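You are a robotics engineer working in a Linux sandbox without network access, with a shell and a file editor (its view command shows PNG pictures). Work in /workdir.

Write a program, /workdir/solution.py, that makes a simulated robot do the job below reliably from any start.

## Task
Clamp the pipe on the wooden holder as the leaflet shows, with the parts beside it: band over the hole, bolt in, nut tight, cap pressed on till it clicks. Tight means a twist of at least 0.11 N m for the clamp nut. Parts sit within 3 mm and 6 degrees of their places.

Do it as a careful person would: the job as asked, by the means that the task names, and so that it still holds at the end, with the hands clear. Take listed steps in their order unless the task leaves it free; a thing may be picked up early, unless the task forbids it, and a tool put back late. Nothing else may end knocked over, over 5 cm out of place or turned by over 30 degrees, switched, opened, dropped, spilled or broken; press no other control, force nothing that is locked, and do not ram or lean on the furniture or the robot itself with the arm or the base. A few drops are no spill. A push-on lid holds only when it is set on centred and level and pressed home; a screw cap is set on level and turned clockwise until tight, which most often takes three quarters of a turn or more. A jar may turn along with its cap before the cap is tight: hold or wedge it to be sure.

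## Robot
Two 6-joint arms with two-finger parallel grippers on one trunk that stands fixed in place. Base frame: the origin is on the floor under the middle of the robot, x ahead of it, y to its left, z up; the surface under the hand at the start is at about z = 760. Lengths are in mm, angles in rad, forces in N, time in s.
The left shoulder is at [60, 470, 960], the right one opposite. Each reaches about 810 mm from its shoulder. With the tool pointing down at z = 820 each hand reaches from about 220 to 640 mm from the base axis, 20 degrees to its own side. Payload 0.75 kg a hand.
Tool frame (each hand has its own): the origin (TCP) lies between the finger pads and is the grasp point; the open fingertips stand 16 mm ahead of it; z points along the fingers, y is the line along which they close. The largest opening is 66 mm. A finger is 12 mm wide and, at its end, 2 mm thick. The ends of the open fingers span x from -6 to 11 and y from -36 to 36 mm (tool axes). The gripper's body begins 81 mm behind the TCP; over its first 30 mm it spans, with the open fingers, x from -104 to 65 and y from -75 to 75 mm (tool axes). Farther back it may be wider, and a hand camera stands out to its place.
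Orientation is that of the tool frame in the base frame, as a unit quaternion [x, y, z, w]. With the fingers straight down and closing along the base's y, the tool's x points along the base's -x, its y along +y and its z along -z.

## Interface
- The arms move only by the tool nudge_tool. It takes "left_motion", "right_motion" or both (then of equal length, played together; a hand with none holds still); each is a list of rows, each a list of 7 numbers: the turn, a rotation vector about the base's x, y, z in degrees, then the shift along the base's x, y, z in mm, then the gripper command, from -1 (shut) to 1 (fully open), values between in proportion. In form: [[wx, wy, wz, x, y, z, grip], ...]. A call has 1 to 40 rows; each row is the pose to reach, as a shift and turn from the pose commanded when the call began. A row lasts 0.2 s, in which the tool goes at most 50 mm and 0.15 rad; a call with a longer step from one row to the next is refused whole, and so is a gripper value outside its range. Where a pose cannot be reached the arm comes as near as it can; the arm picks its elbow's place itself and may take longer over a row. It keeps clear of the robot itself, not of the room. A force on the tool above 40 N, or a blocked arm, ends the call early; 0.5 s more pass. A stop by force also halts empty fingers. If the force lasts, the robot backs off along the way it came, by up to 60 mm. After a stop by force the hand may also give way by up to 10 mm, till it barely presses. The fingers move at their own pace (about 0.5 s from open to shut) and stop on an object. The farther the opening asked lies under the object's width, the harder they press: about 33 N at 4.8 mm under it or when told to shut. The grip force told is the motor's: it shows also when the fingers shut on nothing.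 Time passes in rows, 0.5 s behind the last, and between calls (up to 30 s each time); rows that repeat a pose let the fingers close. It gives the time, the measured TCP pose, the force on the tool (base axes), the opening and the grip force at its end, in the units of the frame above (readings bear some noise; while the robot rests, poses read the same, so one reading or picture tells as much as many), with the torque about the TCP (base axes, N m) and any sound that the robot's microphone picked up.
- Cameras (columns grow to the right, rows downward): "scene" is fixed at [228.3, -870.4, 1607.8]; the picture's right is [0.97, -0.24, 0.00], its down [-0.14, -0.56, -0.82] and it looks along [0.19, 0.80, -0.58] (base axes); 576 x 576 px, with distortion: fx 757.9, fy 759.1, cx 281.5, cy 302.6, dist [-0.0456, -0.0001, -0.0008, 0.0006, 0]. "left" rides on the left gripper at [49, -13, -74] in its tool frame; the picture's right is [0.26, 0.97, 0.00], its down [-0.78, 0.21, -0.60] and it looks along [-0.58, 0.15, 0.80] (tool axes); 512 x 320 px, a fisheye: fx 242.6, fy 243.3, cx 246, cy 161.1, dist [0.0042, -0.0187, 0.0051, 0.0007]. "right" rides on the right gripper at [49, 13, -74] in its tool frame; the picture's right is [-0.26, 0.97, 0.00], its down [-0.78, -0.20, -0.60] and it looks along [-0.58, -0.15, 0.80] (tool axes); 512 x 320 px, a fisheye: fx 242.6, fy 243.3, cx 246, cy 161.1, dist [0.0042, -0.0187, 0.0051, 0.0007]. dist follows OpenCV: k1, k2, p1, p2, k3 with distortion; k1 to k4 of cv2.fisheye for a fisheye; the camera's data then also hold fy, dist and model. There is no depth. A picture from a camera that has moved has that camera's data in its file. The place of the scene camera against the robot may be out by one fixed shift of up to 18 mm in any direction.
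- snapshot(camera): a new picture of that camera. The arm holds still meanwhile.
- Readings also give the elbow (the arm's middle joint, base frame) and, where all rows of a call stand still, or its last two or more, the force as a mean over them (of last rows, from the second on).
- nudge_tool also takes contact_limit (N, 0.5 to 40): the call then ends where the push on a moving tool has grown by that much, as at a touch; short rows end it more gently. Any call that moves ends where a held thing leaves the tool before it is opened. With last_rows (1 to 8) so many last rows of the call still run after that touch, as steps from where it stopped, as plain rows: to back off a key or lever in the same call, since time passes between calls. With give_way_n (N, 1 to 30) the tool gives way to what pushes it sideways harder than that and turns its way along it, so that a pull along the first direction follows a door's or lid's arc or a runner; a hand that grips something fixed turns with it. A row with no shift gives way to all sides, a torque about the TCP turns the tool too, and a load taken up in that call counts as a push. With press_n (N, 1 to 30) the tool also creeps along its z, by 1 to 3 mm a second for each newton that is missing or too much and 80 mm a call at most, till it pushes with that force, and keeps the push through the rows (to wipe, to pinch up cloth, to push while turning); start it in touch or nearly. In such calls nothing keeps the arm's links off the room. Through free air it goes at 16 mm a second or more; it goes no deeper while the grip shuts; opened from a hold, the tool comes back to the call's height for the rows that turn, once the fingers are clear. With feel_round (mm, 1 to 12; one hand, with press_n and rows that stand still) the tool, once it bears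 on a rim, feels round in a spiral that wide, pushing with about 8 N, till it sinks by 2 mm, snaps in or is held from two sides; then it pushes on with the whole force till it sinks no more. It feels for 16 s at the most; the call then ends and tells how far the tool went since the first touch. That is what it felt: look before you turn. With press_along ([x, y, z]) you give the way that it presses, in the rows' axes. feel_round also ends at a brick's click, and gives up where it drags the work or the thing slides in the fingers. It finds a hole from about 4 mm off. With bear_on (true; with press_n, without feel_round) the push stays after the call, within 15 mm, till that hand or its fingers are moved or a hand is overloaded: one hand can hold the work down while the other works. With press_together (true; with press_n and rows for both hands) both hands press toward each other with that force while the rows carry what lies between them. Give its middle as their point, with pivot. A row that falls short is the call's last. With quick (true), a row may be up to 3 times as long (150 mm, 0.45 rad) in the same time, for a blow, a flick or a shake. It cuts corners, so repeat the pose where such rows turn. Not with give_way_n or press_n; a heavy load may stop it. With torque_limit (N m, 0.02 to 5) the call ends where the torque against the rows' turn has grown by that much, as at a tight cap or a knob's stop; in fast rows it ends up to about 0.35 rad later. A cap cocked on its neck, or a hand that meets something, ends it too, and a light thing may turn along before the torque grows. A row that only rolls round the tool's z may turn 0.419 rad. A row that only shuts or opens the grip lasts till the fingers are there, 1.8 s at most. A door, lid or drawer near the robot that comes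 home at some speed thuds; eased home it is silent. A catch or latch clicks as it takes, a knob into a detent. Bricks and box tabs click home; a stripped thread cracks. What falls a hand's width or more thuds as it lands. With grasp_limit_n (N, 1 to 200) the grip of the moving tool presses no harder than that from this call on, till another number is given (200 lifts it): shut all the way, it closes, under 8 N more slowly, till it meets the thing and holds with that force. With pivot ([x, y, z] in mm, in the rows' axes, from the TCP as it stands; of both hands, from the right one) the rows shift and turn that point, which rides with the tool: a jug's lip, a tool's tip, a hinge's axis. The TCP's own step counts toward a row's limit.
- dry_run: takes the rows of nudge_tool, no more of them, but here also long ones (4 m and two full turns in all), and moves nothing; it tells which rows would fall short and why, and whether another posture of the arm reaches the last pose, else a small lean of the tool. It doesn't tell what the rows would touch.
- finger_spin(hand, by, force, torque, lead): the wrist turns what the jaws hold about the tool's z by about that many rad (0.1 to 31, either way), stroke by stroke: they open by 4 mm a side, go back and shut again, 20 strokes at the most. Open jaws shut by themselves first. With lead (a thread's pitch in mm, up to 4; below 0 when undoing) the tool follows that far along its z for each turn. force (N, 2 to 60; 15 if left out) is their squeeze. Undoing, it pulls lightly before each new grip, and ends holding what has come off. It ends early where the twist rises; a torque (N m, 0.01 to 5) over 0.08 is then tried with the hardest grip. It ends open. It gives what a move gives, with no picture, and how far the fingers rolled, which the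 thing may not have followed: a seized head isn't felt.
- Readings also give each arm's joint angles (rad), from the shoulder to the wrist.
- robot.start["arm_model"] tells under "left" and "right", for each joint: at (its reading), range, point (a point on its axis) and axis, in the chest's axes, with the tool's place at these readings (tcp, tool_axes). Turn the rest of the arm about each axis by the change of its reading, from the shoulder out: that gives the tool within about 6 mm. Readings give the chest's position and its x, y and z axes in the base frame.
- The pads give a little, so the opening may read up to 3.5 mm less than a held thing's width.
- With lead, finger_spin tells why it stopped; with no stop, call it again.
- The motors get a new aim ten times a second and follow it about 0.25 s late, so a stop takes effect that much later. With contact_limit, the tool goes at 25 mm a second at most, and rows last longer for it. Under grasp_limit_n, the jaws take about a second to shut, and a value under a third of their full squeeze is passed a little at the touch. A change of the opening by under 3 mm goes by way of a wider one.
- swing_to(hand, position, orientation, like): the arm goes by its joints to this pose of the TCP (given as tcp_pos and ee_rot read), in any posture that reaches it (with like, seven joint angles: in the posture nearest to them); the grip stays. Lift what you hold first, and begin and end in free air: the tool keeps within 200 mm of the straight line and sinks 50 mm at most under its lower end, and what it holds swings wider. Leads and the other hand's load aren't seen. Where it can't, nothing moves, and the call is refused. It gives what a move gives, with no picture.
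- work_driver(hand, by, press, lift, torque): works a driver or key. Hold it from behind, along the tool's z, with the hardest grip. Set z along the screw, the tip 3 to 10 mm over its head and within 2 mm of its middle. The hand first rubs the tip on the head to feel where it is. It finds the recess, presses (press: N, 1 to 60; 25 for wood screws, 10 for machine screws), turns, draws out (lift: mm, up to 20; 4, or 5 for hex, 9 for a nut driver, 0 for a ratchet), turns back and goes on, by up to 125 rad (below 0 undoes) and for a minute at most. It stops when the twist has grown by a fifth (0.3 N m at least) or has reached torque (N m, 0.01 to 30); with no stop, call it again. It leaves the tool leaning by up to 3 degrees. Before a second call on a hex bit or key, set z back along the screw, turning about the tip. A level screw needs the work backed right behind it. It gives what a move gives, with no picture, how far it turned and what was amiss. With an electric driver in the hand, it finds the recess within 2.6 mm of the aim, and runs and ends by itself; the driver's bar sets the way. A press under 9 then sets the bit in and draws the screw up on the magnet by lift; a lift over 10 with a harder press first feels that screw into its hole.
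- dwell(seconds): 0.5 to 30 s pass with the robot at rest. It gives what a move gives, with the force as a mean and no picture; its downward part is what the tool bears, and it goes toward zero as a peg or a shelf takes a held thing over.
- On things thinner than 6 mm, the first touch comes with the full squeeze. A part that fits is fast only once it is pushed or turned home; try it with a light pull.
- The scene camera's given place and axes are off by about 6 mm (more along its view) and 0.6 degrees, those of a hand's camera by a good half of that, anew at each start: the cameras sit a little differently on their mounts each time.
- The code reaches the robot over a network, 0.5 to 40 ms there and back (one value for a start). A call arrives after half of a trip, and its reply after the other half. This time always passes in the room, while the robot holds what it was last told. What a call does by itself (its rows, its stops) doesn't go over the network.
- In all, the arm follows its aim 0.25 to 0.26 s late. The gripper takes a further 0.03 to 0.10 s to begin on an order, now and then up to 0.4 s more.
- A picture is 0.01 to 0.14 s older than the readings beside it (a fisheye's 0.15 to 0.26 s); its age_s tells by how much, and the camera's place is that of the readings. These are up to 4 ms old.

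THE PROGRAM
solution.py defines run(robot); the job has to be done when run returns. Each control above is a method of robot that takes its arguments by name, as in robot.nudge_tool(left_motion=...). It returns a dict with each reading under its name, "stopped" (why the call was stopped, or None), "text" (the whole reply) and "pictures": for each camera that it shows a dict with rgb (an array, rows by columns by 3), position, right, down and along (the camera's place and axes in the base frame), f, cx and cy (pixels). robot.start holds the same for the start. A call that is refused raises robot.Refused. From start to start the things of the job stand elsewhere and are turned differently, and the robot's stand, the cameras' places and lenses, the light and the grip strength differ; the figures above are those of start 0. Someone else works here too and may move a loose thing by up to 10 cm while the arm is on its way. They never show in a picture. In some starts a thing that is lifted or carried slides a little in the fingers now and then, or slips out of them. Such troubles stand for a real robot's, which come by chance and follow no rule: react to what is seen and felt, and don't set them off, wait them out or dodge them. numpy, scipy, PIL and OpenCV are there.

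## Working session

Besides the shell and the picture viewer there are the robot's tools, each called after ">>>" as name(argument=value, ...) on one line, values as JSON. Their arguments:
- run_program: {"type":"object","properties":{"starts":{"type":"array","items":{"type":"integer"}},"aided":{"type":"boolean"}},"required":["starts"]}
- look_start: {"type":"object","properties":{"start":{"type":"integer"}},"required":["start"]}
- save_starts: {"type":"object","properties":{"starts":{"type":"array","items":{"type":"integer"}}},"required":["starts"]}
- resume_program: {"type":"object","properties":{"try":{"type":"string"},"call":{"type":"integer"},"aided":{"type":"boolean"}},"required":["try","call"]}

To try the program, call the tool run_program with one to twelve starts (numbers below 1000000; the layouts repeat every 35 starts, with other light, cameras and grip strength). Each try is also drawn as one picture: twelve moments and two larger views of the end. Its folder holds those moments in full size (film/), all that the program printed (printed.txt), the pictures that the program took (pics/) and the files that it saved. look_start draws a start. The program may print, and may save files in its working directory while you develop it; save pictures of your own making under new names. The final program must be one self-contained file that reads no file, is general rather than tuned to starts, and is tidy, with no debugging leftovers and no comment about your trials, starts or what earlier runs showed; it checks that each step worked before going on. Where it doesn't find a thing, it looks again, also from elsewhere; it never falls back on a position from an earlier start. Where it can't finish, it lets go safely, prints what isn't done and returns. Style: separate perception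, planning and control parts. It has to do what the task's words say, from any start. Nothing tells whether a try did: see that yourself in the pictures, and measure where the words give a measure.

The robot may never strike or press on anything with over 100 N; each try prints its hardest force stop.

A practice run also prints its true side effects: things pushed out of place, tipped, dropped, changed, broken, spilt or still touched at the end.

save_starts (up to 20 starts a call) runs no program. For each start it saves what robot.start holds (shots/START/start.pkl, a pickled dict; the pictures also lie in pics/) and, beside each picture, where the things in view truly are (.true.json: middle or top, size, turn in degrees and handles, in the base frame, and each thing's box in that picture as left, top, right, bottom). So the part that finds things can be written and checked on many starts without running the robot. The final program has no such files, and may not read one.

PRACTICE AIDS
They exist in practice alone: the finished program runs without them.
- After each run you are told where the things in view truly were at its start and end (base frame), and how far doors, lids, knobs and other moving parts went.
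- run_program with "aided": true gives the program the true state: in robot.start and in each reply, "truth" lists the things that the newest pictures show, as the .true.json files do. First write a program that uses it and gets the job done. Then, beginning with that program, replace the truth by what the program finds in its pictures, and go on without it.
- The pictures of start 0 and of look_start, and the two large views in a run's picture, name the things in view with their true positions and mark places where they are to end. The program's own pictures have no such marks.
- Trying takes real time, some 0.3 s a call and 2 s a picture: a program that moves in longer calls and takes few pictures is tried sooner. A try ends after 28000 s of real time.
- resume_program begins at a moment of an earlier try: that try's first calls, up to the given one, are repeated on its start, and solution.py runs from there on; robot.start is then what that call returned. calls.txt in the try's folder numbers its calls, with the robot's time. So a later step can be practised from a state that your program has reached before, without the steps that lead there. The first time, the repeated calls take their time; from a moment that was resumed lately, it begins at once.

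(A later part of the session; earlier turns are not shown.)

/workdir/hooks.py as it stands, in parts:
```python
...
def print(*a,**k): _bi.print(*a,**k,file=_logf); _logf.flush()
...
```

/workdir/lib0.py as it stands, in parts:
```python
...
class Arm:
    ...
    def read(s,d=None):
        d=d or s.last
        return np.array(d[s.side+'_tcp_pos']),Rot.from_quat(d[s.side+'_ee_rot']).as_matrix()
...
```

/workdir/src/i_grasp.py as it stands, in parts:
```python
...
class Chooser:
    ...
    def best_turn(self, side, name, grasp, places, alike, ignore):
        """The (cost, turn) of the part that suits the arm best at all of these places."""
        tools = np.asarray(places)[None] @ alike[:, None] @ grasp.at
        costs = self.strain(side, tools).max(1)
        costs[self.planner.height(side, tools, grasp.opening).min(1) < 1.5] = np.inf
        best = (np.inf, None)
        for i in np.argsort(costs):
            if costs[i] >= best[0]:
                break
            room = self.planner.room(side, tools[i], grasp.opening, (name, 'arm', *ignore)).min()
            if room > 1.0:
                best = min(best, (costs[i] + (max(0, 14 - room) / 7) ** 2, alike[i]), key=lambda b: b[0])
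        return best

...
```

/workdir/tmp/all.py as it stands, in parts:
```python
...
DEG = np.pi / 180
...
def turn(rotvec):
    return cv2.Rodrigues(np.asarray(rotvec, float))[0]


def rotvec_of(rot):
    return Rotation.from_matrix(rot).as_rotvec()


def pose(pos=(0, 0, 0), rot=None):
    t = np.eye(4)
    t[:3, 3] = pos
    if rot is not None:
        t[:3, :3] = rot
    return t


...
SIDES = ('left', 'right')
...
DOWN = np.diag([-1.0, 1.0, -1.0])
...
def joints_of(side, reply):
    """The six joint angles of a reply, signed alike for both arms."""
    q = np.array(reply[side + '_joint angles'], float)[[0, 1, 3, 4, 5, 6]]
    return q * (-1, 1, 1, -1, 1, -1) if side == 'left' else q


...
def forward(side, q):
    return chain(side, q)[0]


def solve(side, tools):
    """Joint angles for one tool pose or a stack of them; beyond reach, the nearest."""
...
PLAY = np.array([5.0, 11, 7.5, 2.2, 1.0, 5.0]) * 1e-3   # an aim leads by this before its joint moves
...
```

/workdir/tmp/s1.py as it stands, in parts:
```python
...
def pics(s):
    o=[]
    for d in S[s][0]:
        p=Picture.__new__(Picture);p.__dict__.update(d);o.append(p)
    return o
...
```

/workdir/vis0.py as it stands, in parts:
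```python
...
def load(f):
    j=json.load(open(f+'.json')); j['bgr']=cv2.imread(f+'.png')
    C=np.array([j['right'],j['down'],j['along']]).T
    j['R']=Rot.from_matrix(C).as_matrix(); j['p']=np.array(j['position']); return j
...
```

```bash
cd /workdir && python3 - <<'EOF'
p='src/i_grasp.py';s=open(p).read()
s=s.replace('''            if room > 1.0:
                best = min(best, (costs[i] + (max(0, 14 - room) / 7) ** 2, alike[i]), key=lambda b: b[0])
''','''            if room > -2.5:
                crowding = (max(0, 14 - room) / 7) ** 2 + 3 * max(0, 2 - room)
                best = min(best, (costs[i] + crowding, alike[i]), key=lambda b: b[0])
''')
open(p,'w').write(s)
EOF
./py tmp/g1.py 2 6 5 19 25
grep -v "ok 0\|NO 0" runs/017_start33/log.txt | cut -c1-260 | sed -n 1,200p
```

```text
 2 [517.  10.] | r14 q1.78 w0.53 c4.0 | r11 q1.48 w0.70 c1.0 | l3 q0.99 w0.66 c1.3 | r11 q1.14 w1.09 c1.9 1s
 6 [467. -40.] | r12 q1.07 w1.07 c1.3 | r9 q1.87 w0.90 c0.1 | l8 q1.05 >[-180   60] r0 q1.13 w0.81 c0.4 | r10 q0.98 w1.56 c2.6 1s
 5 [467.  10.] | r14 q1.71 w0.99 c1.5 | r14 q1.62 w0.74 c3.3 | r2 q1.93 w0.69 c1.1 | r11 q1.15 w1.20 c2.1 1s
19 [467.  10.] | r15 q1.55 w0.97 c1.5 | r10 q1.95 w0.75 c0.7 | r7 q1.55 >[-180   60] l1 q1.68 w0.70 c1.0 | r11 q1.41 w1.20 c2.1 1s
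25 [567. 160.] | r20 q0.64 >[-150 -330] l47 q0.72 w0.86 c3.4 | l1 q1.10 w0.92 c0.1 | l0 q1.68 w0.84 c0.3 | r5 q0.97 w0.86 c6.0 2s
layout 33
True [462.28 -36.85 760.  ]
  #12 set_gap r 55.9 f 0.1 F(2.0 2.5 0.2)
  #21 settle r True n4 q2 0.63 (0.6 0.0 0.7)(0.1 0.9 0.3) F(-12.7 -6.1 -0.4)
  #22 set_gap r 44.0 f 0.0 F(-11.2 -4.7 0.5)
  #28 settle r True n4 q2 0.68 (-0.0 0.6 -0.3)(0.8 0.2 -0.1) F(1.4 0.8 -0.7)
  #29 line r (1.2 -1.0 1.7)(0.1 -0.2 -0.3) F(-13.4 -6.4 0.6)
  #30 set_gap r 31.4 f 32.8 F(-11.2 -5.7 0.6)
BAND right 8
  #41 settle r True n3 q2 1.35 (-0.2 -0.9 -1.4)(0.5 0.1 0.1) F(2.8 1.1 -5.6)
  #46 settle r True n3 q2 1.35 (-0.9 0.1 0.1)(0.0 -0.2 -0.1) F(0.0 -0.2 -4.5)
  #47 line r (0.6 0.4 1.5)(-0.1 -0.5 -0.0) F(9.3 7.4 -5.4)
  #49 line r (0.2 -4.4 0.8)(-0.5 -0.1 -0.3) F(-11.3 -8.4 -1.5)
  #51 line r (-0.1 -2.7 0.5)(-0.4 -0.2 -0.1) F(-10.7 -8.8 -0.6)
  #54 line r (-0.6 -2.0 0.5)(-0.4 -0.2 -0.1) F(-11.7 -9.6 -1.7)
  #57 set_gap r 44.4 f 0.0 F(4.5 4.0 -1.2)
TRUTH band [450.0, -41.0, 808.0] yaw -90.0 tilt 5;
  #63 set_gap r 38.3 f 0.1 F(3.5 4.1 -1.8)
  #70 settle r True n2 q2 1.87 (-0.3 0.0 -0.0)(0.6 0.2 0.2) F(3.9 3.8 -3.8)
  #71 set_gap r 26.3 f 0.0 F(4.9 3.7 -3.1)
  #77 settle r True n4 q2 1.86 (0.2 -0.4 0.9)(-0.3 -0.3 0.1) F(1.4 1.6 -1.9)
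  #78 line r (-0.6 0.9 1.1)(0.1 -0.0 -0.2) F(-1.7 -0.8 1.9)
  #79 set_gap r 7.6 f 33.6 F(-3.2 -2.3 3.2)
BOLT right 1
TRUTH bolt [335.0, -144.0, 808.0] yaw -117.0 tilt 3;
  #91 settle r True n3 q2 0.82 (0.0 -0.5 1.1)(0.2 0.1 0.0) F(-3.2 -2.6 -4.0)
  #102 settle r True n1 q2 1.31 (-0.2 -0.5 -0.6)(0.4 0.2 -0.1) F(-7.1 -8.5 1.5)
  #112 settle r True n8 q2 1.31 (0.7 -0.2 -0.0)(1.1 -0.2 0.0) F(-0.7 -0.5 -1.0)
TRUTH band [450.0, -79.0, 810.0] yaw -90.0 tilt 1; bolt [419.0, -78.0, 813.0] yaw -178.0 tilt 2;
TRUTH band [450.0, -77.0, 813.0] yaw -90.0 tilt 11; bolt [424.0, -77.0, 819.0] yaw -178.0 tilt 1;
TRUTH band [450.0, -36.0, 812.0] yaw -90.0 tilt 8; bolt [423.0, -35.0, 818.0] yaw -177.0 tilt 3;
  #133 line r (-2.2 0.1 0.4)(-0.0 -0.1 0.2) F(-9.2 -8.1 1.0)
TRUTH band [451.0, -40.0, 810.0] yaw -90.0 tilt 2; bolt [433.0, -40.0, 814.0] yaw -177.0 tilt 3;
  #137 set_gap r 26.4 f 0.1 F(2.5 2.0 -0.2)
TRUTH band [450.0, -40.0, 810.0] yaw -90.0 tilt 0; bolt [432.0, -40.0, 813.0] yaw -179.0 tilt 0;
  #144 set_gap r 40.0 f 0.1 F(0.3 1.6 -1.9)
  #155 settle r True n6 q2 1.01 (-0.0 -0.5 1.5)(-0.3 -0.3 -0.1) F(-1.7 -3.6 -2.7)
  #156 set_gap r 28.5 f 0.0 F(-0.1 -1.7 -1.6)
  #162 settle r False n4 q2 0.99 (0.5 1.0 -0.6)(-0.1 -0.1 -0.0) F(-1.7 -3.1 -3.0)
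  #163 line r (-0.6 0.6 -1.7)(0.1 0.1 0.0) F(6.8 13.5 -2.6)
  #164 set_gap r 15.2 f 33.1 F(2.6 6.8 -0.6)
NUT right 0 (-0.2 -0.2 16.5)(-90.3 155.7 -0.1)
TRUTH nut [309.0, 26.0, 798.0] yaw -8.0 tilt 1;
  #176 settle r True n4 q2 0.80 (-0.8 -0.3 0.2)(-0.7 -0.3 -0.1) F(8.0 10.6 -1.6)
  #186 settle r False n8 q2 0.79 (-0.2 -0.5 -1.8)(-1.1 -0.5 -0.1) F(0.5 1.6 -3.6)
  #189 line r (-0.1 -0.5 0.8)(0.1 -0.1 0.1) F(7.7 8.3 5.4)
TRUTH nut [430.0, -39.0, 831.0] yaw -61.0 tilt 1; bolt [430.0, -39.0, 813.0] yaw 177.0 tilt 1;
  #192 finger_spin:  | fingers rolled: 1.798 strokes: 5 stopped: the arm has no room for the strokes
  tool (-36.8 -1.2 79.2)(-161.1 -80.1 1.8) gap 14.1 q5 3.06
TRUTH nut [431.0, -38.0, 830.0] yaw -157.0 tilt 0; bolt [431.0, -38.0, 813.0] yaw 177.0 tilt 0; band [450.0, -38.0, 810.0] yaw -90.0 tilt 0;
  #195 finger_spin:  | fingers rolled: 0.052 strokes: 3 stopped: the arm has no room for the strokes
  tool (-41.6 0.5 74.4)(-160.6 -80.1 2.3) gap 13.8 q5 3.06
TRUTH nut [432.0, -29.0, 831.0] yaw -151.0 tilt 1; bolt [432.0, -29.0, 813.0] yaw -179.0 tilt 1; band [450.0, -30.0, 810.0] yaw -90.0 tilt 1;
  #198 finger_spin:  | fingers rolled: 0.017 strokes: 1 stopped: the grip shut on nothing
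  tool (-42.3 -0.0 72.2)(-160.5 -79.6 2.6) gap 0.0 q5 3.06
TRUTH nut [434.0, -24.0, 831.0] yaw -153.0 tilt 7; bolt [432.0, -25.0, 813.0] yaw -180.0 tilt 7; band [450.0, -25.0, 810.0] yaw -90.0 tilt 3;
  #201 finger_spin:  | fingers rolled: 0.0 strokes: 0 stopped: the jaws are shut, and hold nothing
  tool (-42.4 -0.1 71.9)(-160.6 -79.6 2.6) gap 0.0 q5 3.06
TRUTH nut [434.0, -24.0, 831.0] yaw -153.0 tilt 6; bolt [432.0, -25.0, 813.0] yaw -180.0 tilt 6; band [450.0, -25.0, 810.0] yaw -90.0 tilt 2;
  #204 finger_spin:  | fingers rolled: 0.0 strokes: 0 stopped: the jaws are shut, and hold nothing
  tool (-42.3 -0.2 71.8)(-160.6 -79.6 2.7) gap 0.0 q5 3.06
TRUTH nut [434.0, -24.0, 831.0] yaw -153.0 tilt 6; bolt [432.0, -25.0, 813.0] yaw -179.0 tilt 6; band [450.0, -25.0, 810.0] yaw -90.0 tilt 2;
  #207 finger_spin:  | fingers rolled: 0.0 strokes: 0 stopped: the jaws are shut, and hold nothing
  tool (-42.7 -0.3 71.5)(-160.6 -79.7 2.8) gap 0.0 q5 3.06
TRUTH nut [434.0, -24.0, 831.0] yaw -153.0 tilt 5; bolt [432.0, -25.0, 813.0] yaw -179.0 tilt 5; band [450.0, -25.0, 810.0] yaw -90.0 tilt 2;
  #210 finger_spin:  | fingers rolled: 0.0 strokes: 0 stopped: the jaws are shut, and hold nothing
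  tool (-42.7 -0.4 71.4)(-160.6 -79.7 2.8) gap 0.0 q5 3.06
TRUTH nut [434.0, -24.0, 831.0] yaw -152.0 tilt 5; bolt [432.0, -25.0, 813.0] yaw -179.0 tilt 5; band [450.0, -25.0, 810.0] yaw -90.0 tilt 2;
  #213 finger_spin:  | fingers rolled: 0.0 strokes: 0 stopped: the jaws are shut, and hold nothing
  tool (-42.7 -0.4 71.2)(-160.6 -79.7 2.8) gap 0.0 q5 3.06
TRUTH nut [434.0, -24.0, 831.0] yaw -152.0 tilt 4; bolt [432.0, -25.0, 813.0] yaw -179.0 tilt 4; band [450.0, -25.0, 810.0] yaw -90.0 tilt 2;
TRUTH nut [432.0, -25.0, 830.0] yaw -152.0 tilt 0; bolt [431.0, -25.0, 813.0] yaw -179.0 tilt 0; band [450.0, -25.0, 810.0] yaw -90.0 tilt 0;
  #220 set_gap r 62.1 f 0.1 F(-8.2 -11.1 -0.6)
  #225 settle r True n2 q2 1.10 (0.4 0.8 1.1)(0.0 0.7 -0.2) F(9.3 5.3 -4.2)
  #228 settle r True n1 q2 1.14 (0.4 0.5 0.0)(-0.0 0.2 -0.1) F(-0.5 0.1 2.5)
  #229 set_gap r 50.1 f 0.1 F(2.3 0.8 1.4)
  #234 settle r True n3 q2 1.16 (-0.4 -0.3 -0.6)(-0.2 0.2 0.0) F(3.0 1.0 -3.3)
  #235 line r (0.8 -0.3 1.7)(-0.1 -0.2 0.1) F(10.4 4.9 -4.2)
  #236 set_gap r 32.1 f 32.8 F(6.5 4.4 -0.2)
CAP right 6
TRUTH cap [401.0, -256.0, 809.0] yaw 67.0 tilt 0;
  #246 settle r True n3 q2 1.57 (-0.4 0.1 -0.1)(0.5 -0.9 -1.3) F(1.3 0.9 -1.1)
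  #256 settle r True n8 q2 1.57 (-0.4 0.3 -0.4)(0.8 -0.7 -1.1) F(1.5 1.4 -1.7)
  #259 line r (0.6 -1.9 0.3)(0.3 0.3 -0.0) F(-8.9 -3.8 1.7)
TRUTH cap [466.0, -127.0, 810.0] yaw -179.0 tilt 90;
  #262 line r (0.4 -2.9 0.1)(0.3 0.6 0.0) F(-9.5 -4.1 1.7)
TRUTH cap [466.0, -120.0, 810.0] yaw -179.0 tilt 90;
  #265 line r (0.6 -5.3 -0.0)(0.2 0.3 0.0) F(-8.5 -6.3 0.9)
TRUTH cap [466.0, -115.0, 810.0] yaw -179.0 tilt 90;
  #268 line r (1.0 -12.7 -0.4)(-0.1 0.8 -0.3) F(-16.2 -14.7 6.9)
TRUTH cap [466.0, -114.0, 810.0] yaw -180.0 tilt 90;
  #271 line r (0.8 -19.4 -0.5)(-0.5 1.1 0.0) F(-21.8 -21.4 11.0)
TRUTH cap [466.0, -114.0, 810.0] yaw -180.0 tilt 90;
  #274 nudge_tool:  | stopped in row 3 (right hand): the force on the tool passed its limit at 40 N (the readings are from after the stop); the commanded pose is now the measured one
TRUTH cap [466.0, -114.0, 810.0] yaw -180.0 tilt 90;
  #278 set_gap r 50.1 f 0.1 F(5.5 1.5 -1.3)
TRUTH cap [466.0, -114.0, 810.0] yaw 180.0 tilt 90;
```

```bash
cd /workdir && python3 - <<'EOF'
import pickle,numpy as np
L=pickle.load(open('runs/017_start33/calls.pkl','rb'))
for i in (0,1,2,3,4,5): print(i,L[i][0],list(L[i][2].keys()),repr(L[i][2].get('stopped')))
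print(L[274][2]['text']); print(repr(L[274][2]['stopped']))
print(L[271][2]['text'])
for i in range(270,280): print(i,L[i][0],L[i][2]['time_s'],L[i][2]['right_tcp_pos'],L[i][2]['right_joint angles'],L[i][2]['right_contact_force'],L[i][2]['right_moment'])
import glob
for f in glob.glob('runs/01[5-7]*/calls.pkl'):
    for i,c in enumerate(pickle.load(open(f,'rb'))):
        if c[2].get('stopped'): print(f,i,c[0],repr(c[2]['stopped'])[:200])
EOF
cat runs/017_start33/calls.txt | sed -n 1,12p; ls -la runs/017_start33 | head -20
```

```text
0 start ['stopped', 'text', 'time_s', 'left_tcp_pos', 'left_ee_rot', 'left_contact_force', 'left_moment', 'left_finger_gap', 'left_finger_force', 'left_joint angles', 'left_elbow', 'right_tcp_pos', 'right_ee_rot', 'right_contact_force', 'right_moment', 'right_finger_gap', 'right_finger_force', 'right_joint angles', 'right_elbow', 'chest position', 'chest axes', 'arm_model'] None
1 nudge_tool ['stopped', 'text', 'time_s', 'left_tcp_pos', 'left_ee_rot', 'left_contact_force', 'left_mean force', 'left_moment', 'left_finger_gap', 'left_finger_force', 'left_joint angles', 'left_elbow', 'right_tcp_pos', 'right_ee_rot', 'right_contact_force', 'right_mean force', 'right_moment', 'right_finger_gap', 'right_finger_force', 'right_joint angles', 'right_elbow', "left joints allow a turn about the tool's z of", 'chest position', 'chest axes'] None
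2 nudge_tool ['stopped', 'text', 'time_s', 'left_tcp_pos', 'left_ee_rot', 'left_contact_force', 'left_mean force', 'left_moment', 'left_finger_gap', 'left_finger_force', 'left_joint angles', 'left_elbow', 'right_tcp_pos', 'right_ee_rot', 'right_contact_force', 'right_mean force', 'right_moment', 'right_finger_gap', 'right_finger_force', 'right_joint angles', 'right_elbow', "right joints allow a turn about the tool's z of", 'chest position', 'chest axes'] None
3 snapshot ['stopped', 'text', 'taken'] None
4 nudge_tool ['stopped', 'text', 'time_s', 'left_tcp_pos', 'left_ee_rot', 'left_contact_force', 'left_mean force', 'left_moment', 'left_finger_gap', 'left_finger_force', 'left_joint angles', 'left_elbow', 'right_tcp_pos', 'right_ee_rot', 'right_contact_force', 'right_mean force', 'right_moment', 'right_finger_gap', 'right_finger_force', 'right_joint angles', 'right_elbow', "right joints allow a turn about the tool's z of", 'chest position', 'chest axes'] None
5 snapshot ['stopped', 'text', 'taken'] None
time_s: 436.4
left_tcp_pos: [401.0, -36.0, 863.0]
left_ee_rot: [0.526, 0.831, -0.052, 0.172]
left_contact_force: [4.0, -4.9, 0.0]
left_mean force: [-2.19, 3.44, 0.58]
left_moment: [0.11, 0.04, 0.0]
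left_finger_gap: 65.9
left_finger_force: 0.0
left_joint angles: [0.995, 0.773, 0.0, 1.079, -0.061, 0.934, -0.108]
left_elbow: [197.4, 259.3, 1135.1]
right_tcp_pos: [474.4, -128.0, 826.0]
right_ee_rot: [-0.582, 0.666, 0.411, 0.222]
right_contact_force: [2.6, -0.6, 1.1]
right_mean force: [-24.07, -24.29, 11.89]
right_moment: [-0.06, 0.04, -0.04]
right_finger_gap: 32.1
right_finger_force: 33.1
right_joint angles: [0.382, 0.787, 0.0, 1.473, 1.162, 1.093, -1.754]
right_elbow: [295.1, -373.3, 1128.5]
right joints allow a turn about the tool's z of: [4.712, -1.222]
chest position: [-0.1, -0.2, 959.9]
chest axes: [[1.0, 0.0001, 0.0001], [-0.0001, 1.0, 0.0], [-0.0001, 0.0, 1.0]]
stops so far: 1, the hardest at 40 N
stopped in row 3 (right hand): the force on the tool passed its limit at 40 N (the readings are from after the stop); the commanded pose is now the measured one
'stopped in row 3 (right hand): the force on the tool passed its limit at 40 N (the readings are from after the stop); the commanded pose is now the measured one'
time_s: 434.6
left_tcp_pos: [400.4, -35.1, 863.1]
left_ee_rot: [0.527, 0.831, -0.05, 0.17]
left_contact_force: [-2.7, 3.2, 0.7]
left_mean force: [-2.35, 3.55, 0.3]
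left_moment: [-0.02, 0.01, 0.14]
left_finger_gap: 65.9
left_finger_force: 0.0
left_joint angles: [0.993, 0.773, 0.0, 1.079, -0.061, 0.939, -0.108]
left_elbow: [197.4, 259.3, 1135.1]
right_tcp_pos: [474.7, -128.1, 826.1]
right_ee_rot: [-0.581, 0.666, 0.409, 0.227]
right_contact_force: [-21.8, -21.4, 11.0]
right_mean force: [-22.02, -21.63, 10.92]
right_moment: [-0.04, -0.07, -0.04]
right_finger_gap: 32.1
right_finger_force: 32.8
right_joint angles: [0.382, 0.784, 0.0, 1.482, 1.171, 1.084, -1.765]
right_elbow: [296.2, -373.7, 1132.9]
right joints allow a turn about the tool's z of: [4.712, -1.222]
chest position: [-0.4, -0.6, 959.9]
chest axes: [[1.0, 0.0, 0.0005], [0.0, 1.0, 0.0004], [-0.0005, -0.0004, 1.0]]
1 8.9 s nudge_tool
2 12.5 s nudge_tool
3 12.5 s snapshot
4 16.7 s nudge_tool
5 16.7 s snapshot
6 22.4 s nudge_tool
7 30.0 s nudge_tool
8 30.0 s snapshot
9 35.0 s nudge_tool
10 35.0 s snapshot
11 35.4 s snapshot
12 36.4 s nudge_tool
total 63112
drwxr-xr-x  4 agent agent     4096 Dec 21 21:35 .
drwxr-xr-x 55 agent agent     4096 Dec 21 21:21 ..
-rw-r--r--  1 agent agent   406881 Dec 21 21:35 calls.pkl
-rw-r--r--  1 agent agent     6084 Jan  1  1970 calls.txt
drwxr-xr-x  2 agent agent     4096 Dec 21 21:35 film
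-rw-r--r--  1 agent agent  1286834 Jan  1  1970 film.png
-rw-r--r--  1 agent agent    25767 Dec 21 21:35 log.txt
drwxr-xr-x  2 agent agent    12288 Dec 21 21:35 pics
-rw-r--r--  1 agent agent 62782598 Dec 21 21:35 pics.pkl
-rw-r--r--  1 agent agent        0 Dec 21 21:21 printed.txt
-rw-r--r--  1 agent agent    76574 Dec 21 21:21 solution.pyTraceback (most recent call last):
  File "<stdin>", line 6, in <module>
KeyError: 'time_s'
```

```bash
cd /workdir && cat > tmp/k20.py <<'EOF'
from dev import *
import sys
for run in sys.argv[1:]:
  L=pickle.load(open(f'runs/{run}/calls.pkl','rb'))
  for side in SIDES:
    r=L[0][2];cmd=pose(r[side+'_tcp_pos'],Rotation.from_quat(r[side+'_ee_rot']).as_matrix());print(run,side)
    for i,(k,kw,r) in enumerate(L[1:],1):
        if k=='snapshot': continue
        if r['stopped'] or k!='nudge_tool': break
        if side+'_motion' in kw:
            row=np.array(kw[side+'_motion'][-1]);cmd=pose(cmd[:3,3]+row[3:6],turn(row[:3]*DEG)@cmd[:3,:3])
            q=joints_of(side,r);aim=solve(side,cmd)
            if np.abs(row[:6]).max()>8: print('%3d'%i,q,'lag',np.round((q-aim)*1000),'tilt %.0f'%(np.arccos(-cmd[2,2])/DEG),'fk',np.round(forward(side,q)[:3,3]-r[side+'_tcp_pos'],1))
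EOF
./py tmp/k20.py 017_start33
```

```text
017_start33 left
  1 [-0.51 -0.32  1.96 -0.04  1.5  -0.51] lag [  7.  -3. -22. -12.  20.   7.] tilt 1 fk [-0.2 -0.3 -0.2]
  7 [-1.04  0.99  0.55  0.01  1.55 -0.51] lag [  8.  -5.  13. -16.  -4.   2.] tilt 4 fk [-0.4  0.  -0.7]
  9 [-0.89  0.68  1.18 -0.08  1.09  0.46] lag [  3.  23. -12. -29.  31.  15.] tilt 14 fk [-0.2 -0.4 -0.2]
 33 [-0.51 -0.33  1.95 -0.04  1.51 -0.52] lag [  2.  -4. -25. -12.  22.  11.] tilt 1 fk [-0.1  0.   0.3]
 36 [-1.02  0.58  1.54  0.28  0.5  -0.07] lag [ 14. -19.  22. -68.   3.  66.] tilt 33 fk [-0.4 -0.   0.3]
 62 [-0.5  -0.32  1.96 -0.05  1.5  -0.51] lag [ -2.  -1. -26. -12.  18.  13.] tilt 2 fk [-0.2 -0.4 -0.3]
 84 [-1.37  0.41  1.8   0.91  0.7  -1.49] lag [ -3. -27.  11. -20.  -6.  31.] tilt 40 fk [-0.1  0.1 -0.1]
 85 [-1.3   0.52  1.81  1.05  0.58 -1.61] lag [ -2. -30.  23.  -0. -15.  10.] tilt 39 fk [-0.2 -0.1  0.1]
142 [-0.96 -0.61  2.07  0.    1.67 -0.94] lag [ -8.   0. -32.   1.  10.  -3.] tilt 1 fk [-0.2 -0.5 -0.1]
143 [-0.47 -0.3   1.96 -0.05  1.5  -0.47] lag [  1. -20.  -0. -14.  18.   4.] tilt 3 fk [-0.2  0.  -0. ]
169 [-1.01  0.38  1.96  0.74  0.23 -0.73] lag [  15.  -18.   11. -110.  -13.  120.] tilt 38 fk [-0.2 -0.3  0.3]
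017_start33 right
  2 [ 0.9   0.56  1.34 -0.03  1.22  0.32] lag [ -9. -17.  42.   8. -18.  -3.] tilt 2 fk [ 0.7 -0.   0.5]
  4 [ 0.76  0.41  1.65  0.08  0.91 -0.55] lag [ -3.  20.  -2.  21.  13. -15.] tilt 12 fk [-0.4  0.  -0.6]
  6 [ 0.54 -0.31  1.95  0.02  1.51  0.56] lag [ 8. -0. -4.  1. -2. -3.] tilt 1 fk [-0.1  0.1  0.1]
 13 [0.43 1.05 0.59 0.26 1.42 1.41] lag [  9.  12.  -9. -22.  12.  10.] tilt 17 fk [-0.2  0.2 -0.1]
 15 [0.44 1.04 0.7  0.27 1.3  1.39] lag [  0.  -9.  13. -19.  -7.  18.] tilt 17 fk [ 0.5 -0.2  0.2]
 17 [0.44 1.1  0.69 0.27 1.28 1.39] lag [ -2. -23.  58. -14. -19.  -1.] tilt 16 fk [ 0.2 -0.2 -0.3]
 18 [0.44 1.11 0.64 0.28 1.31 1.4 ] lag [  1.  -9.  48. -15. -17.  -0.] tilt 17 fk [ 0.1 -0.1 -0.1]
 27 [0.44 1.1  0.68 0.28 1.27 1.39] lag [  3.  -1.  43. -13. -23.   6.] tilt 17 fk [0.  0.9 0.8]
 31 [0.44 1.08 0.62 0.26 1.36 1.42] lag [  4.  27.  32. -14.  -8.   4.] tilt 17 fk [-0.4  0.2 -0.2]
 34 [0.57 0.64 1.34 0.05 1.21 2.13] lag [  5.   6. -17. -22.  22.  16.] tilt 4 fk [-0.2 -0.  -0.1]
 38 [0.58 0.67 1.35 0.07 1.18 2.15] lag [  2.   2.  -1. -23.  13.  11.] tilt 5 fk [ 0.   0.3 -0.1]
 39 [0.58 0.66 1.35 0.07 1.18 2.15] lag [  4.  29.   1. -20.  13.  18.] tilt 5 fk [0.2 0.1 0.4]
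 47 [0.55 0.64 1.44 0.28 1.   1.99] lag [ 15.  25.  -0. -34.   8.  29.] tilt 17 fk [-0.2  0.3  0.5]
 49 [0.6  0.72 1.29 0.32 1.05 2.04] lag [ -1.   2.  22. -37.  12.  18.] tilt 19 fk [-0.2  0.4 -0.2]
 51 [0.68 0.8  1.16 0.3  1.04 2.14] lag [  0.   5.  18. -30.  16.  15.] tilt 20 fk [0.5 0.  0.4]
 58 [0.67 0.73 1.11 0.27 1.15 2.19] lag [ 10.  34.  -1. -28.  20.  24.] tilt 20 fk [ 0.1 -0.  -0. ]
 64 [ 0.84  0.34  1.79  0.07  0.93 -0.31] lag [-14.  12.   3.  24.   5. -14.] tilt 6 fk [-0.1 -0.4 -0. ]
 66 [ 0.84  0.4   1.85  0.07  0.79 -0.32] lag [ -3. -11.   2.  20.   8. -29.] tilt 6 fk [-0.6 -0.2  0.2]
 68 [ 0.83  0.43  1.87  0.09  0.73 -0.31] lag [ -5. -11.   7.  26.   5. -39.] tilt 6 fk [-0.3  0.2 -0.5]
 73 [ 0.84  0.45  1.87  0.07  0.72 -0.3 ] lag [-13. -15.  27.  27.  -1. -32.] tilt 7 fk [ 0.1 -0.2 -0. ]
 75 [ 0.84  0.45  1.87  0.07  0.72 -0.3 ] lag [-10.  11.  18.  33.   0. -28.] tilt 8 fk [-0.2 -0.2  0.1]
 78 [ 0.84  0.45  1.86  0.08  0.72 -0.3 ] lag [ -1. -13.  14.  18.   1. -19.] tilt 7 fk [-0.1  0.2 -0.1]
 80 [ 0.84  0.38  1.85  0.07  0.81 -0.28] lag [ -8.  13.  26.  15.  -5. -15.] tilt 8 fk [ 0.  -0.4 -0.1]
 82 [ 0.91  0.89  0.77 -0.03  1.41  0.92] lag [  1. -14.  30.  -1. -21.  -3.] tilt 4 fk [-0.2 -0.2  0.1]
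 88 [ 0.91  0.91  0.83 -0.05  1.35  0.92] lag [  0. -18.  39.   1. -29.  -7.] tilt 3 fk [-1.   0.4 -0.3]
 89 [ 0.91  0.91  0.84 -0.05  1.34  0.93] lag [  2.   7.  43.  -6. -28.  -2.] tilt 5 fk [-0.7  0.6 -0.4]
 92 [ 0.86  0.77  1.1  -0.04  1.21  0.88] lag [  7.  16.  20.   4. -16.  -0.] tilt 5 fk [-0.2  0.2 -0. ]
 98 [ 0.87  0.64  1.34 -0.07  1.1   0.9 ] lag [  5.  12.  24.  -1. -16.   1.] tilt 6 fk [-0.2  0.  -0.3]
101 [ 0.85  0.67  1.32 -0.06  1.11  0.9 ] lag [  8. -18.  44. -11. -19.   9.] tilt 4 fk [-0.1 -0.1  0.3]
115 [ 0.83  0.71  1.25 -0.01  1.13  0.84] lag [  3. -10.  33.  -1. -13.   1.] tilt 3 fk [0.2 0.4 0.9]
118 [ 0.83  0.7   1.25 -0.02  1.14  0.84] lag [ -4.  17.  37.  -3. -17.   4.] tilt 5 fk [-0.3 -0.1  0.4]
124 [ 0.86  0.8   1.04 -0.02  1.24  0.86] lag [ -5. -18.  53.  -8. -28.   1.] tilt 4 fk [-0.2  0.4  0.5]
130 [ 0.85  0.86  0.95 -0.01  1.29  0.83] lag [  8. -13.  48.   0. -23.   1.] tilt 3 fk [-0.3  0.3 -0.5]
138 [ 0.85  0.84  0.89 -0.01  1.37  0.84] lag [  2.  19.  33.  -5. -14.   4.] tilt 5 fk [0.2 0.  0.7]
145 [1.08 0.85 0.94 0.04 1.36 0.17] lag [ -6. -16.  29.   7. -17.  -8.] tilt 2 fk [-0.1 -0.4 -0.2]
147 [1.08 0.9  0.98 0.04 1.28 0.18] lag [-11. -20.  30.  15. -15. -19.] tilt 2 fk [0.5 0.2 0.2]
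149 [1.09 0.93 1.   0.03 1.23 0.18] lag [ -9. -15.  20.  16. -10. -11.] tilt 1 fk [0.  0.1 0.5]
152 [1.09 0.93 1.01 0.03 1.23 0.18] lag [ -6.  11.  37.  12. -20.  -6.] tilt 1 fk [ 0.  -0.2  0.1]
158 [1.09 0.93 0.99 0.03 1.23 0.18] lag [  2. -13.  40.   8. -14.  -2.] tilt 1 fk [ 0.1 -0.   0. ]
161 [1.09 0.94 0.99 0.03 1.23 0.18] lag [ -2.   7.  44.   8. -15.  -4.] tilt 1 fk [-0.6 -0.  -0.2]
165 [1.09 0.89 0.98 0.03 1.29 0.17] lag [ -4.  12.  44.  10. -19.  -6.] tilt 1 fk [ 0.6 -0.1  0.1]
167 [0.84 0.88 0.78 0.02 1.49 0.85] lag [  1. -21.  37.  -3. -23.  -7.] tilt 2 fk [0.2 0.3 0.7]
172 [0.85 0.93 0.79 0.02 1.48 0.85] lag [ -9. -26.  28.   1. -15.   1.] tilt 4 fk [-0.2  0.1  0.3]
173 [0.85 0.93 0.79 0.02 1.47 0.85] lag [ -5.  11.  23.   3. -10.   1.] tilt 2 fk [-0.3  0.5  0.4]
174 [0.85 0.92 0.79 0.01 1.46 0.85] lag [ -1.  16.  31.  -3. -20.  -6.] tilt 1 fk [-0.3  0.  -0.1]
179 [0.85 0.91 0.81 0.01 1.45 0.86] lag [  3. -17.  42.   0. -23.  -1.] tilt 1 fk [-0.4  0.2  0.1]
185 [0.85 0.93 0.8  0.01 1.46 0.86] lag [  2.  21.  27.  -2. -15.  -3.] tilt 1 fk [ 0.3 -0.6 -0.7]
189 [0.85 0.92 0.81 0.03 1.43 0.85] lag [  7.  -2.  21.  -6. -15.   4.] tilt 2 fk [ 0.5 -0.2 -0.2]
```

```bash
cd /workdir && cat > tmp/k21.py <<'EOF'
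from dev import *
import sys
from scipy.optimize import least_squares
for run in sys.argv[1:]:
  L=pickle.load(open(f'runs/{run}/calls.pkl','rb'))
  for side in SIDES:
    r=L[0][2];c0=cmd=pose(r[side+'_tcp_pos'],Rotation.from_quat(r[side+'_ee_rot']).as_matrix());D=[];ql=joints_of(side,r)
    for i,(k,kw,r) in enumerate(L[1:],1):
        if k=='snapshot': continue
        if r['stopped'] or k!='nudge_tool': break
        if side+'_motion' in kw:
            row=np.array(kw[side+'_motion'][-1]);cmd=pose(cmd[:3,3]+row[3:6],turn(row[:3]*DEG)@cmd[:3,:3])
            q=joints_of(side,r);d=q-ql;ql=q
            if q[2]>.6 and q[4]>.4: D.append((cmd,q,np.sign(d)*(np.abs(d)>.004)))
    if len(D)<25: continue
    C,Q,S=(np.array(x) for x in zip(*D))
    def lag(p):
        c=C.copy();c[:,:3,3]+=p[:3];c[:,:3,:3]=c[:,:3,:3]@turn(p[3:6]/1000)
        return (Q-solve(side,c)+S*PLAY)*1000
    def res(p): return (lag(p)-p[6:12]*[0,1,1,0,1,0])*[1,.3,.3,1,1,1]
    f=least_squares(lambda p:np.r_[res(p).ravel(),p[:3]*.3],np.zeros(12),loss='soft_l1',f_scale=3);p=f.x
    print(run,side,len(D),'p0',p[:3],'rot',p[3:6],'DOWN is',rotvec_of(c0[:3,:3].T@DOWN)*1000,'sag',p[[7,8,10]],'mad',np.median(np.abs(lag(p)-p[6:12]*[0,1,1,0,1,0]),0))
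EOF
./py tmp/k21.py 017_start33 017_start6 017_start32 016_start{32,33,34,6,9} 015_start{15,19,31,33,5,6}
```

```text
017_start33 right 111 p0 [0.5  0.12 6.85] rot [-11.95 -15.34  -1.08] DOWN is [-12. -16.   0.] sag [22.94 13.09 -1.82] mad [2.   6.07 5.39 2.25 3.61 2.73]
017_start6 right 111 p0 [-0.25 -0.46  6.88] rot [-11.85 -15.69  -0.35] DOWN is [-10. -12.   2.] sag [18.87 10.32 -0.94] mad [2.7  4.87 3.78 3.1  2.65 3.76]
016_start32 left 35 p0 [-0.94  0.68 10.32] rot [ 18.77 -11.16   2.82] DOWN is [ 14. -10.  -6.] sag [27.35  9.06 -2.49] mad [2.09 4.85 2.29 2.3  2.56 2.56]
016_start32 right 27 p0 [-0.49  0.62 10.05] rot [-19.84 -15.59  -0.86] DOWN is [-18. -12.   4.] sag [19.36  9.45  1.88] mad [1.32 5.94 2.94 2.25 2.04 3.13]
016_start33 right 75 p0 [0.4  0.42 7.72] rot [-12.16 -15.53  -1.86] DOWN is [-12. -16.   0.] sag [22.86 10.49 -1.96] mad [1.97 6.1  5.85 1.49 2.99 3.19]
016_start6 right 69 p0 [-0.31  0.34  4.97] rot [-11.41 -14.68  -0.8 ] DOWN is [-10. -12.   2.] sag [14.44  8.24  4.21] mad [2.62 5.83 3.76 3.06 2.47 3.23]
016_start9 right 26 p0 [-0.63 -0.74  6.66] rot [-17.23 -16.62  -0.23] DOWN is [-16. -14.   4.] sag [17.87  6.07  5.9 ] mad [2.46 3.65 3.34 2.56 2.09 4.45]
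015_start15 right 40 p0 [0.12 0.41 6.84] rot [ -8.85 -13.71  -3.54] DOWN is [ -8. -16.   2.] sag [21.37 10.32 -1.96] mad [1.9  2.95 0.9  3.48 3.88 3.74]
015_start19 right 40 p0 [2.04 1.03 9.58] rot [-12.45 -15.08  -2.32] DOWN is [-12. -14.   4.] sag [19.4  14.87 -7.14] mad [2.67 2.17 2.56 2.86 2.7  4.61]
015_start31 right 38 p0 [ 1.37 -0.08  7.39] rot [ -5.77 -21.28  -3.43] DOWN is [ -4. -18.   0.] sag [23.66  8.21  1.  ] mad [1.1  2.55 1.35 2.5  2.14 2.11]
015_start33 right 39 p0 [ 1.1  -0.11  8.61] rot [-10.74 -16.26  -2.92] DOWN is [-12. -16.   0.] sag [20.58 17.3  -6.87] mad [1.68 1.06 2.25 2.19 2.51 2.92]
015_start5 right 40 p0 [-0.9  -0.39  7.24] rot [-11.47 -17.6   -2.31] DOWN is [-14. -16.   4.] sag [21.68  5.72  0.32] mad [1.52 1.92 1.7  2.83 3.23 4.83]
015_start6 right 30 p0 [-0.57  0.08  7.27] rot [-10.1  -15.82  -2.93] DOWN is [-10. -12.   2.] sag [20.45 13.53 -5.24] mad [1.53 2.73 1.27 2.31 3.74 3.59]
```

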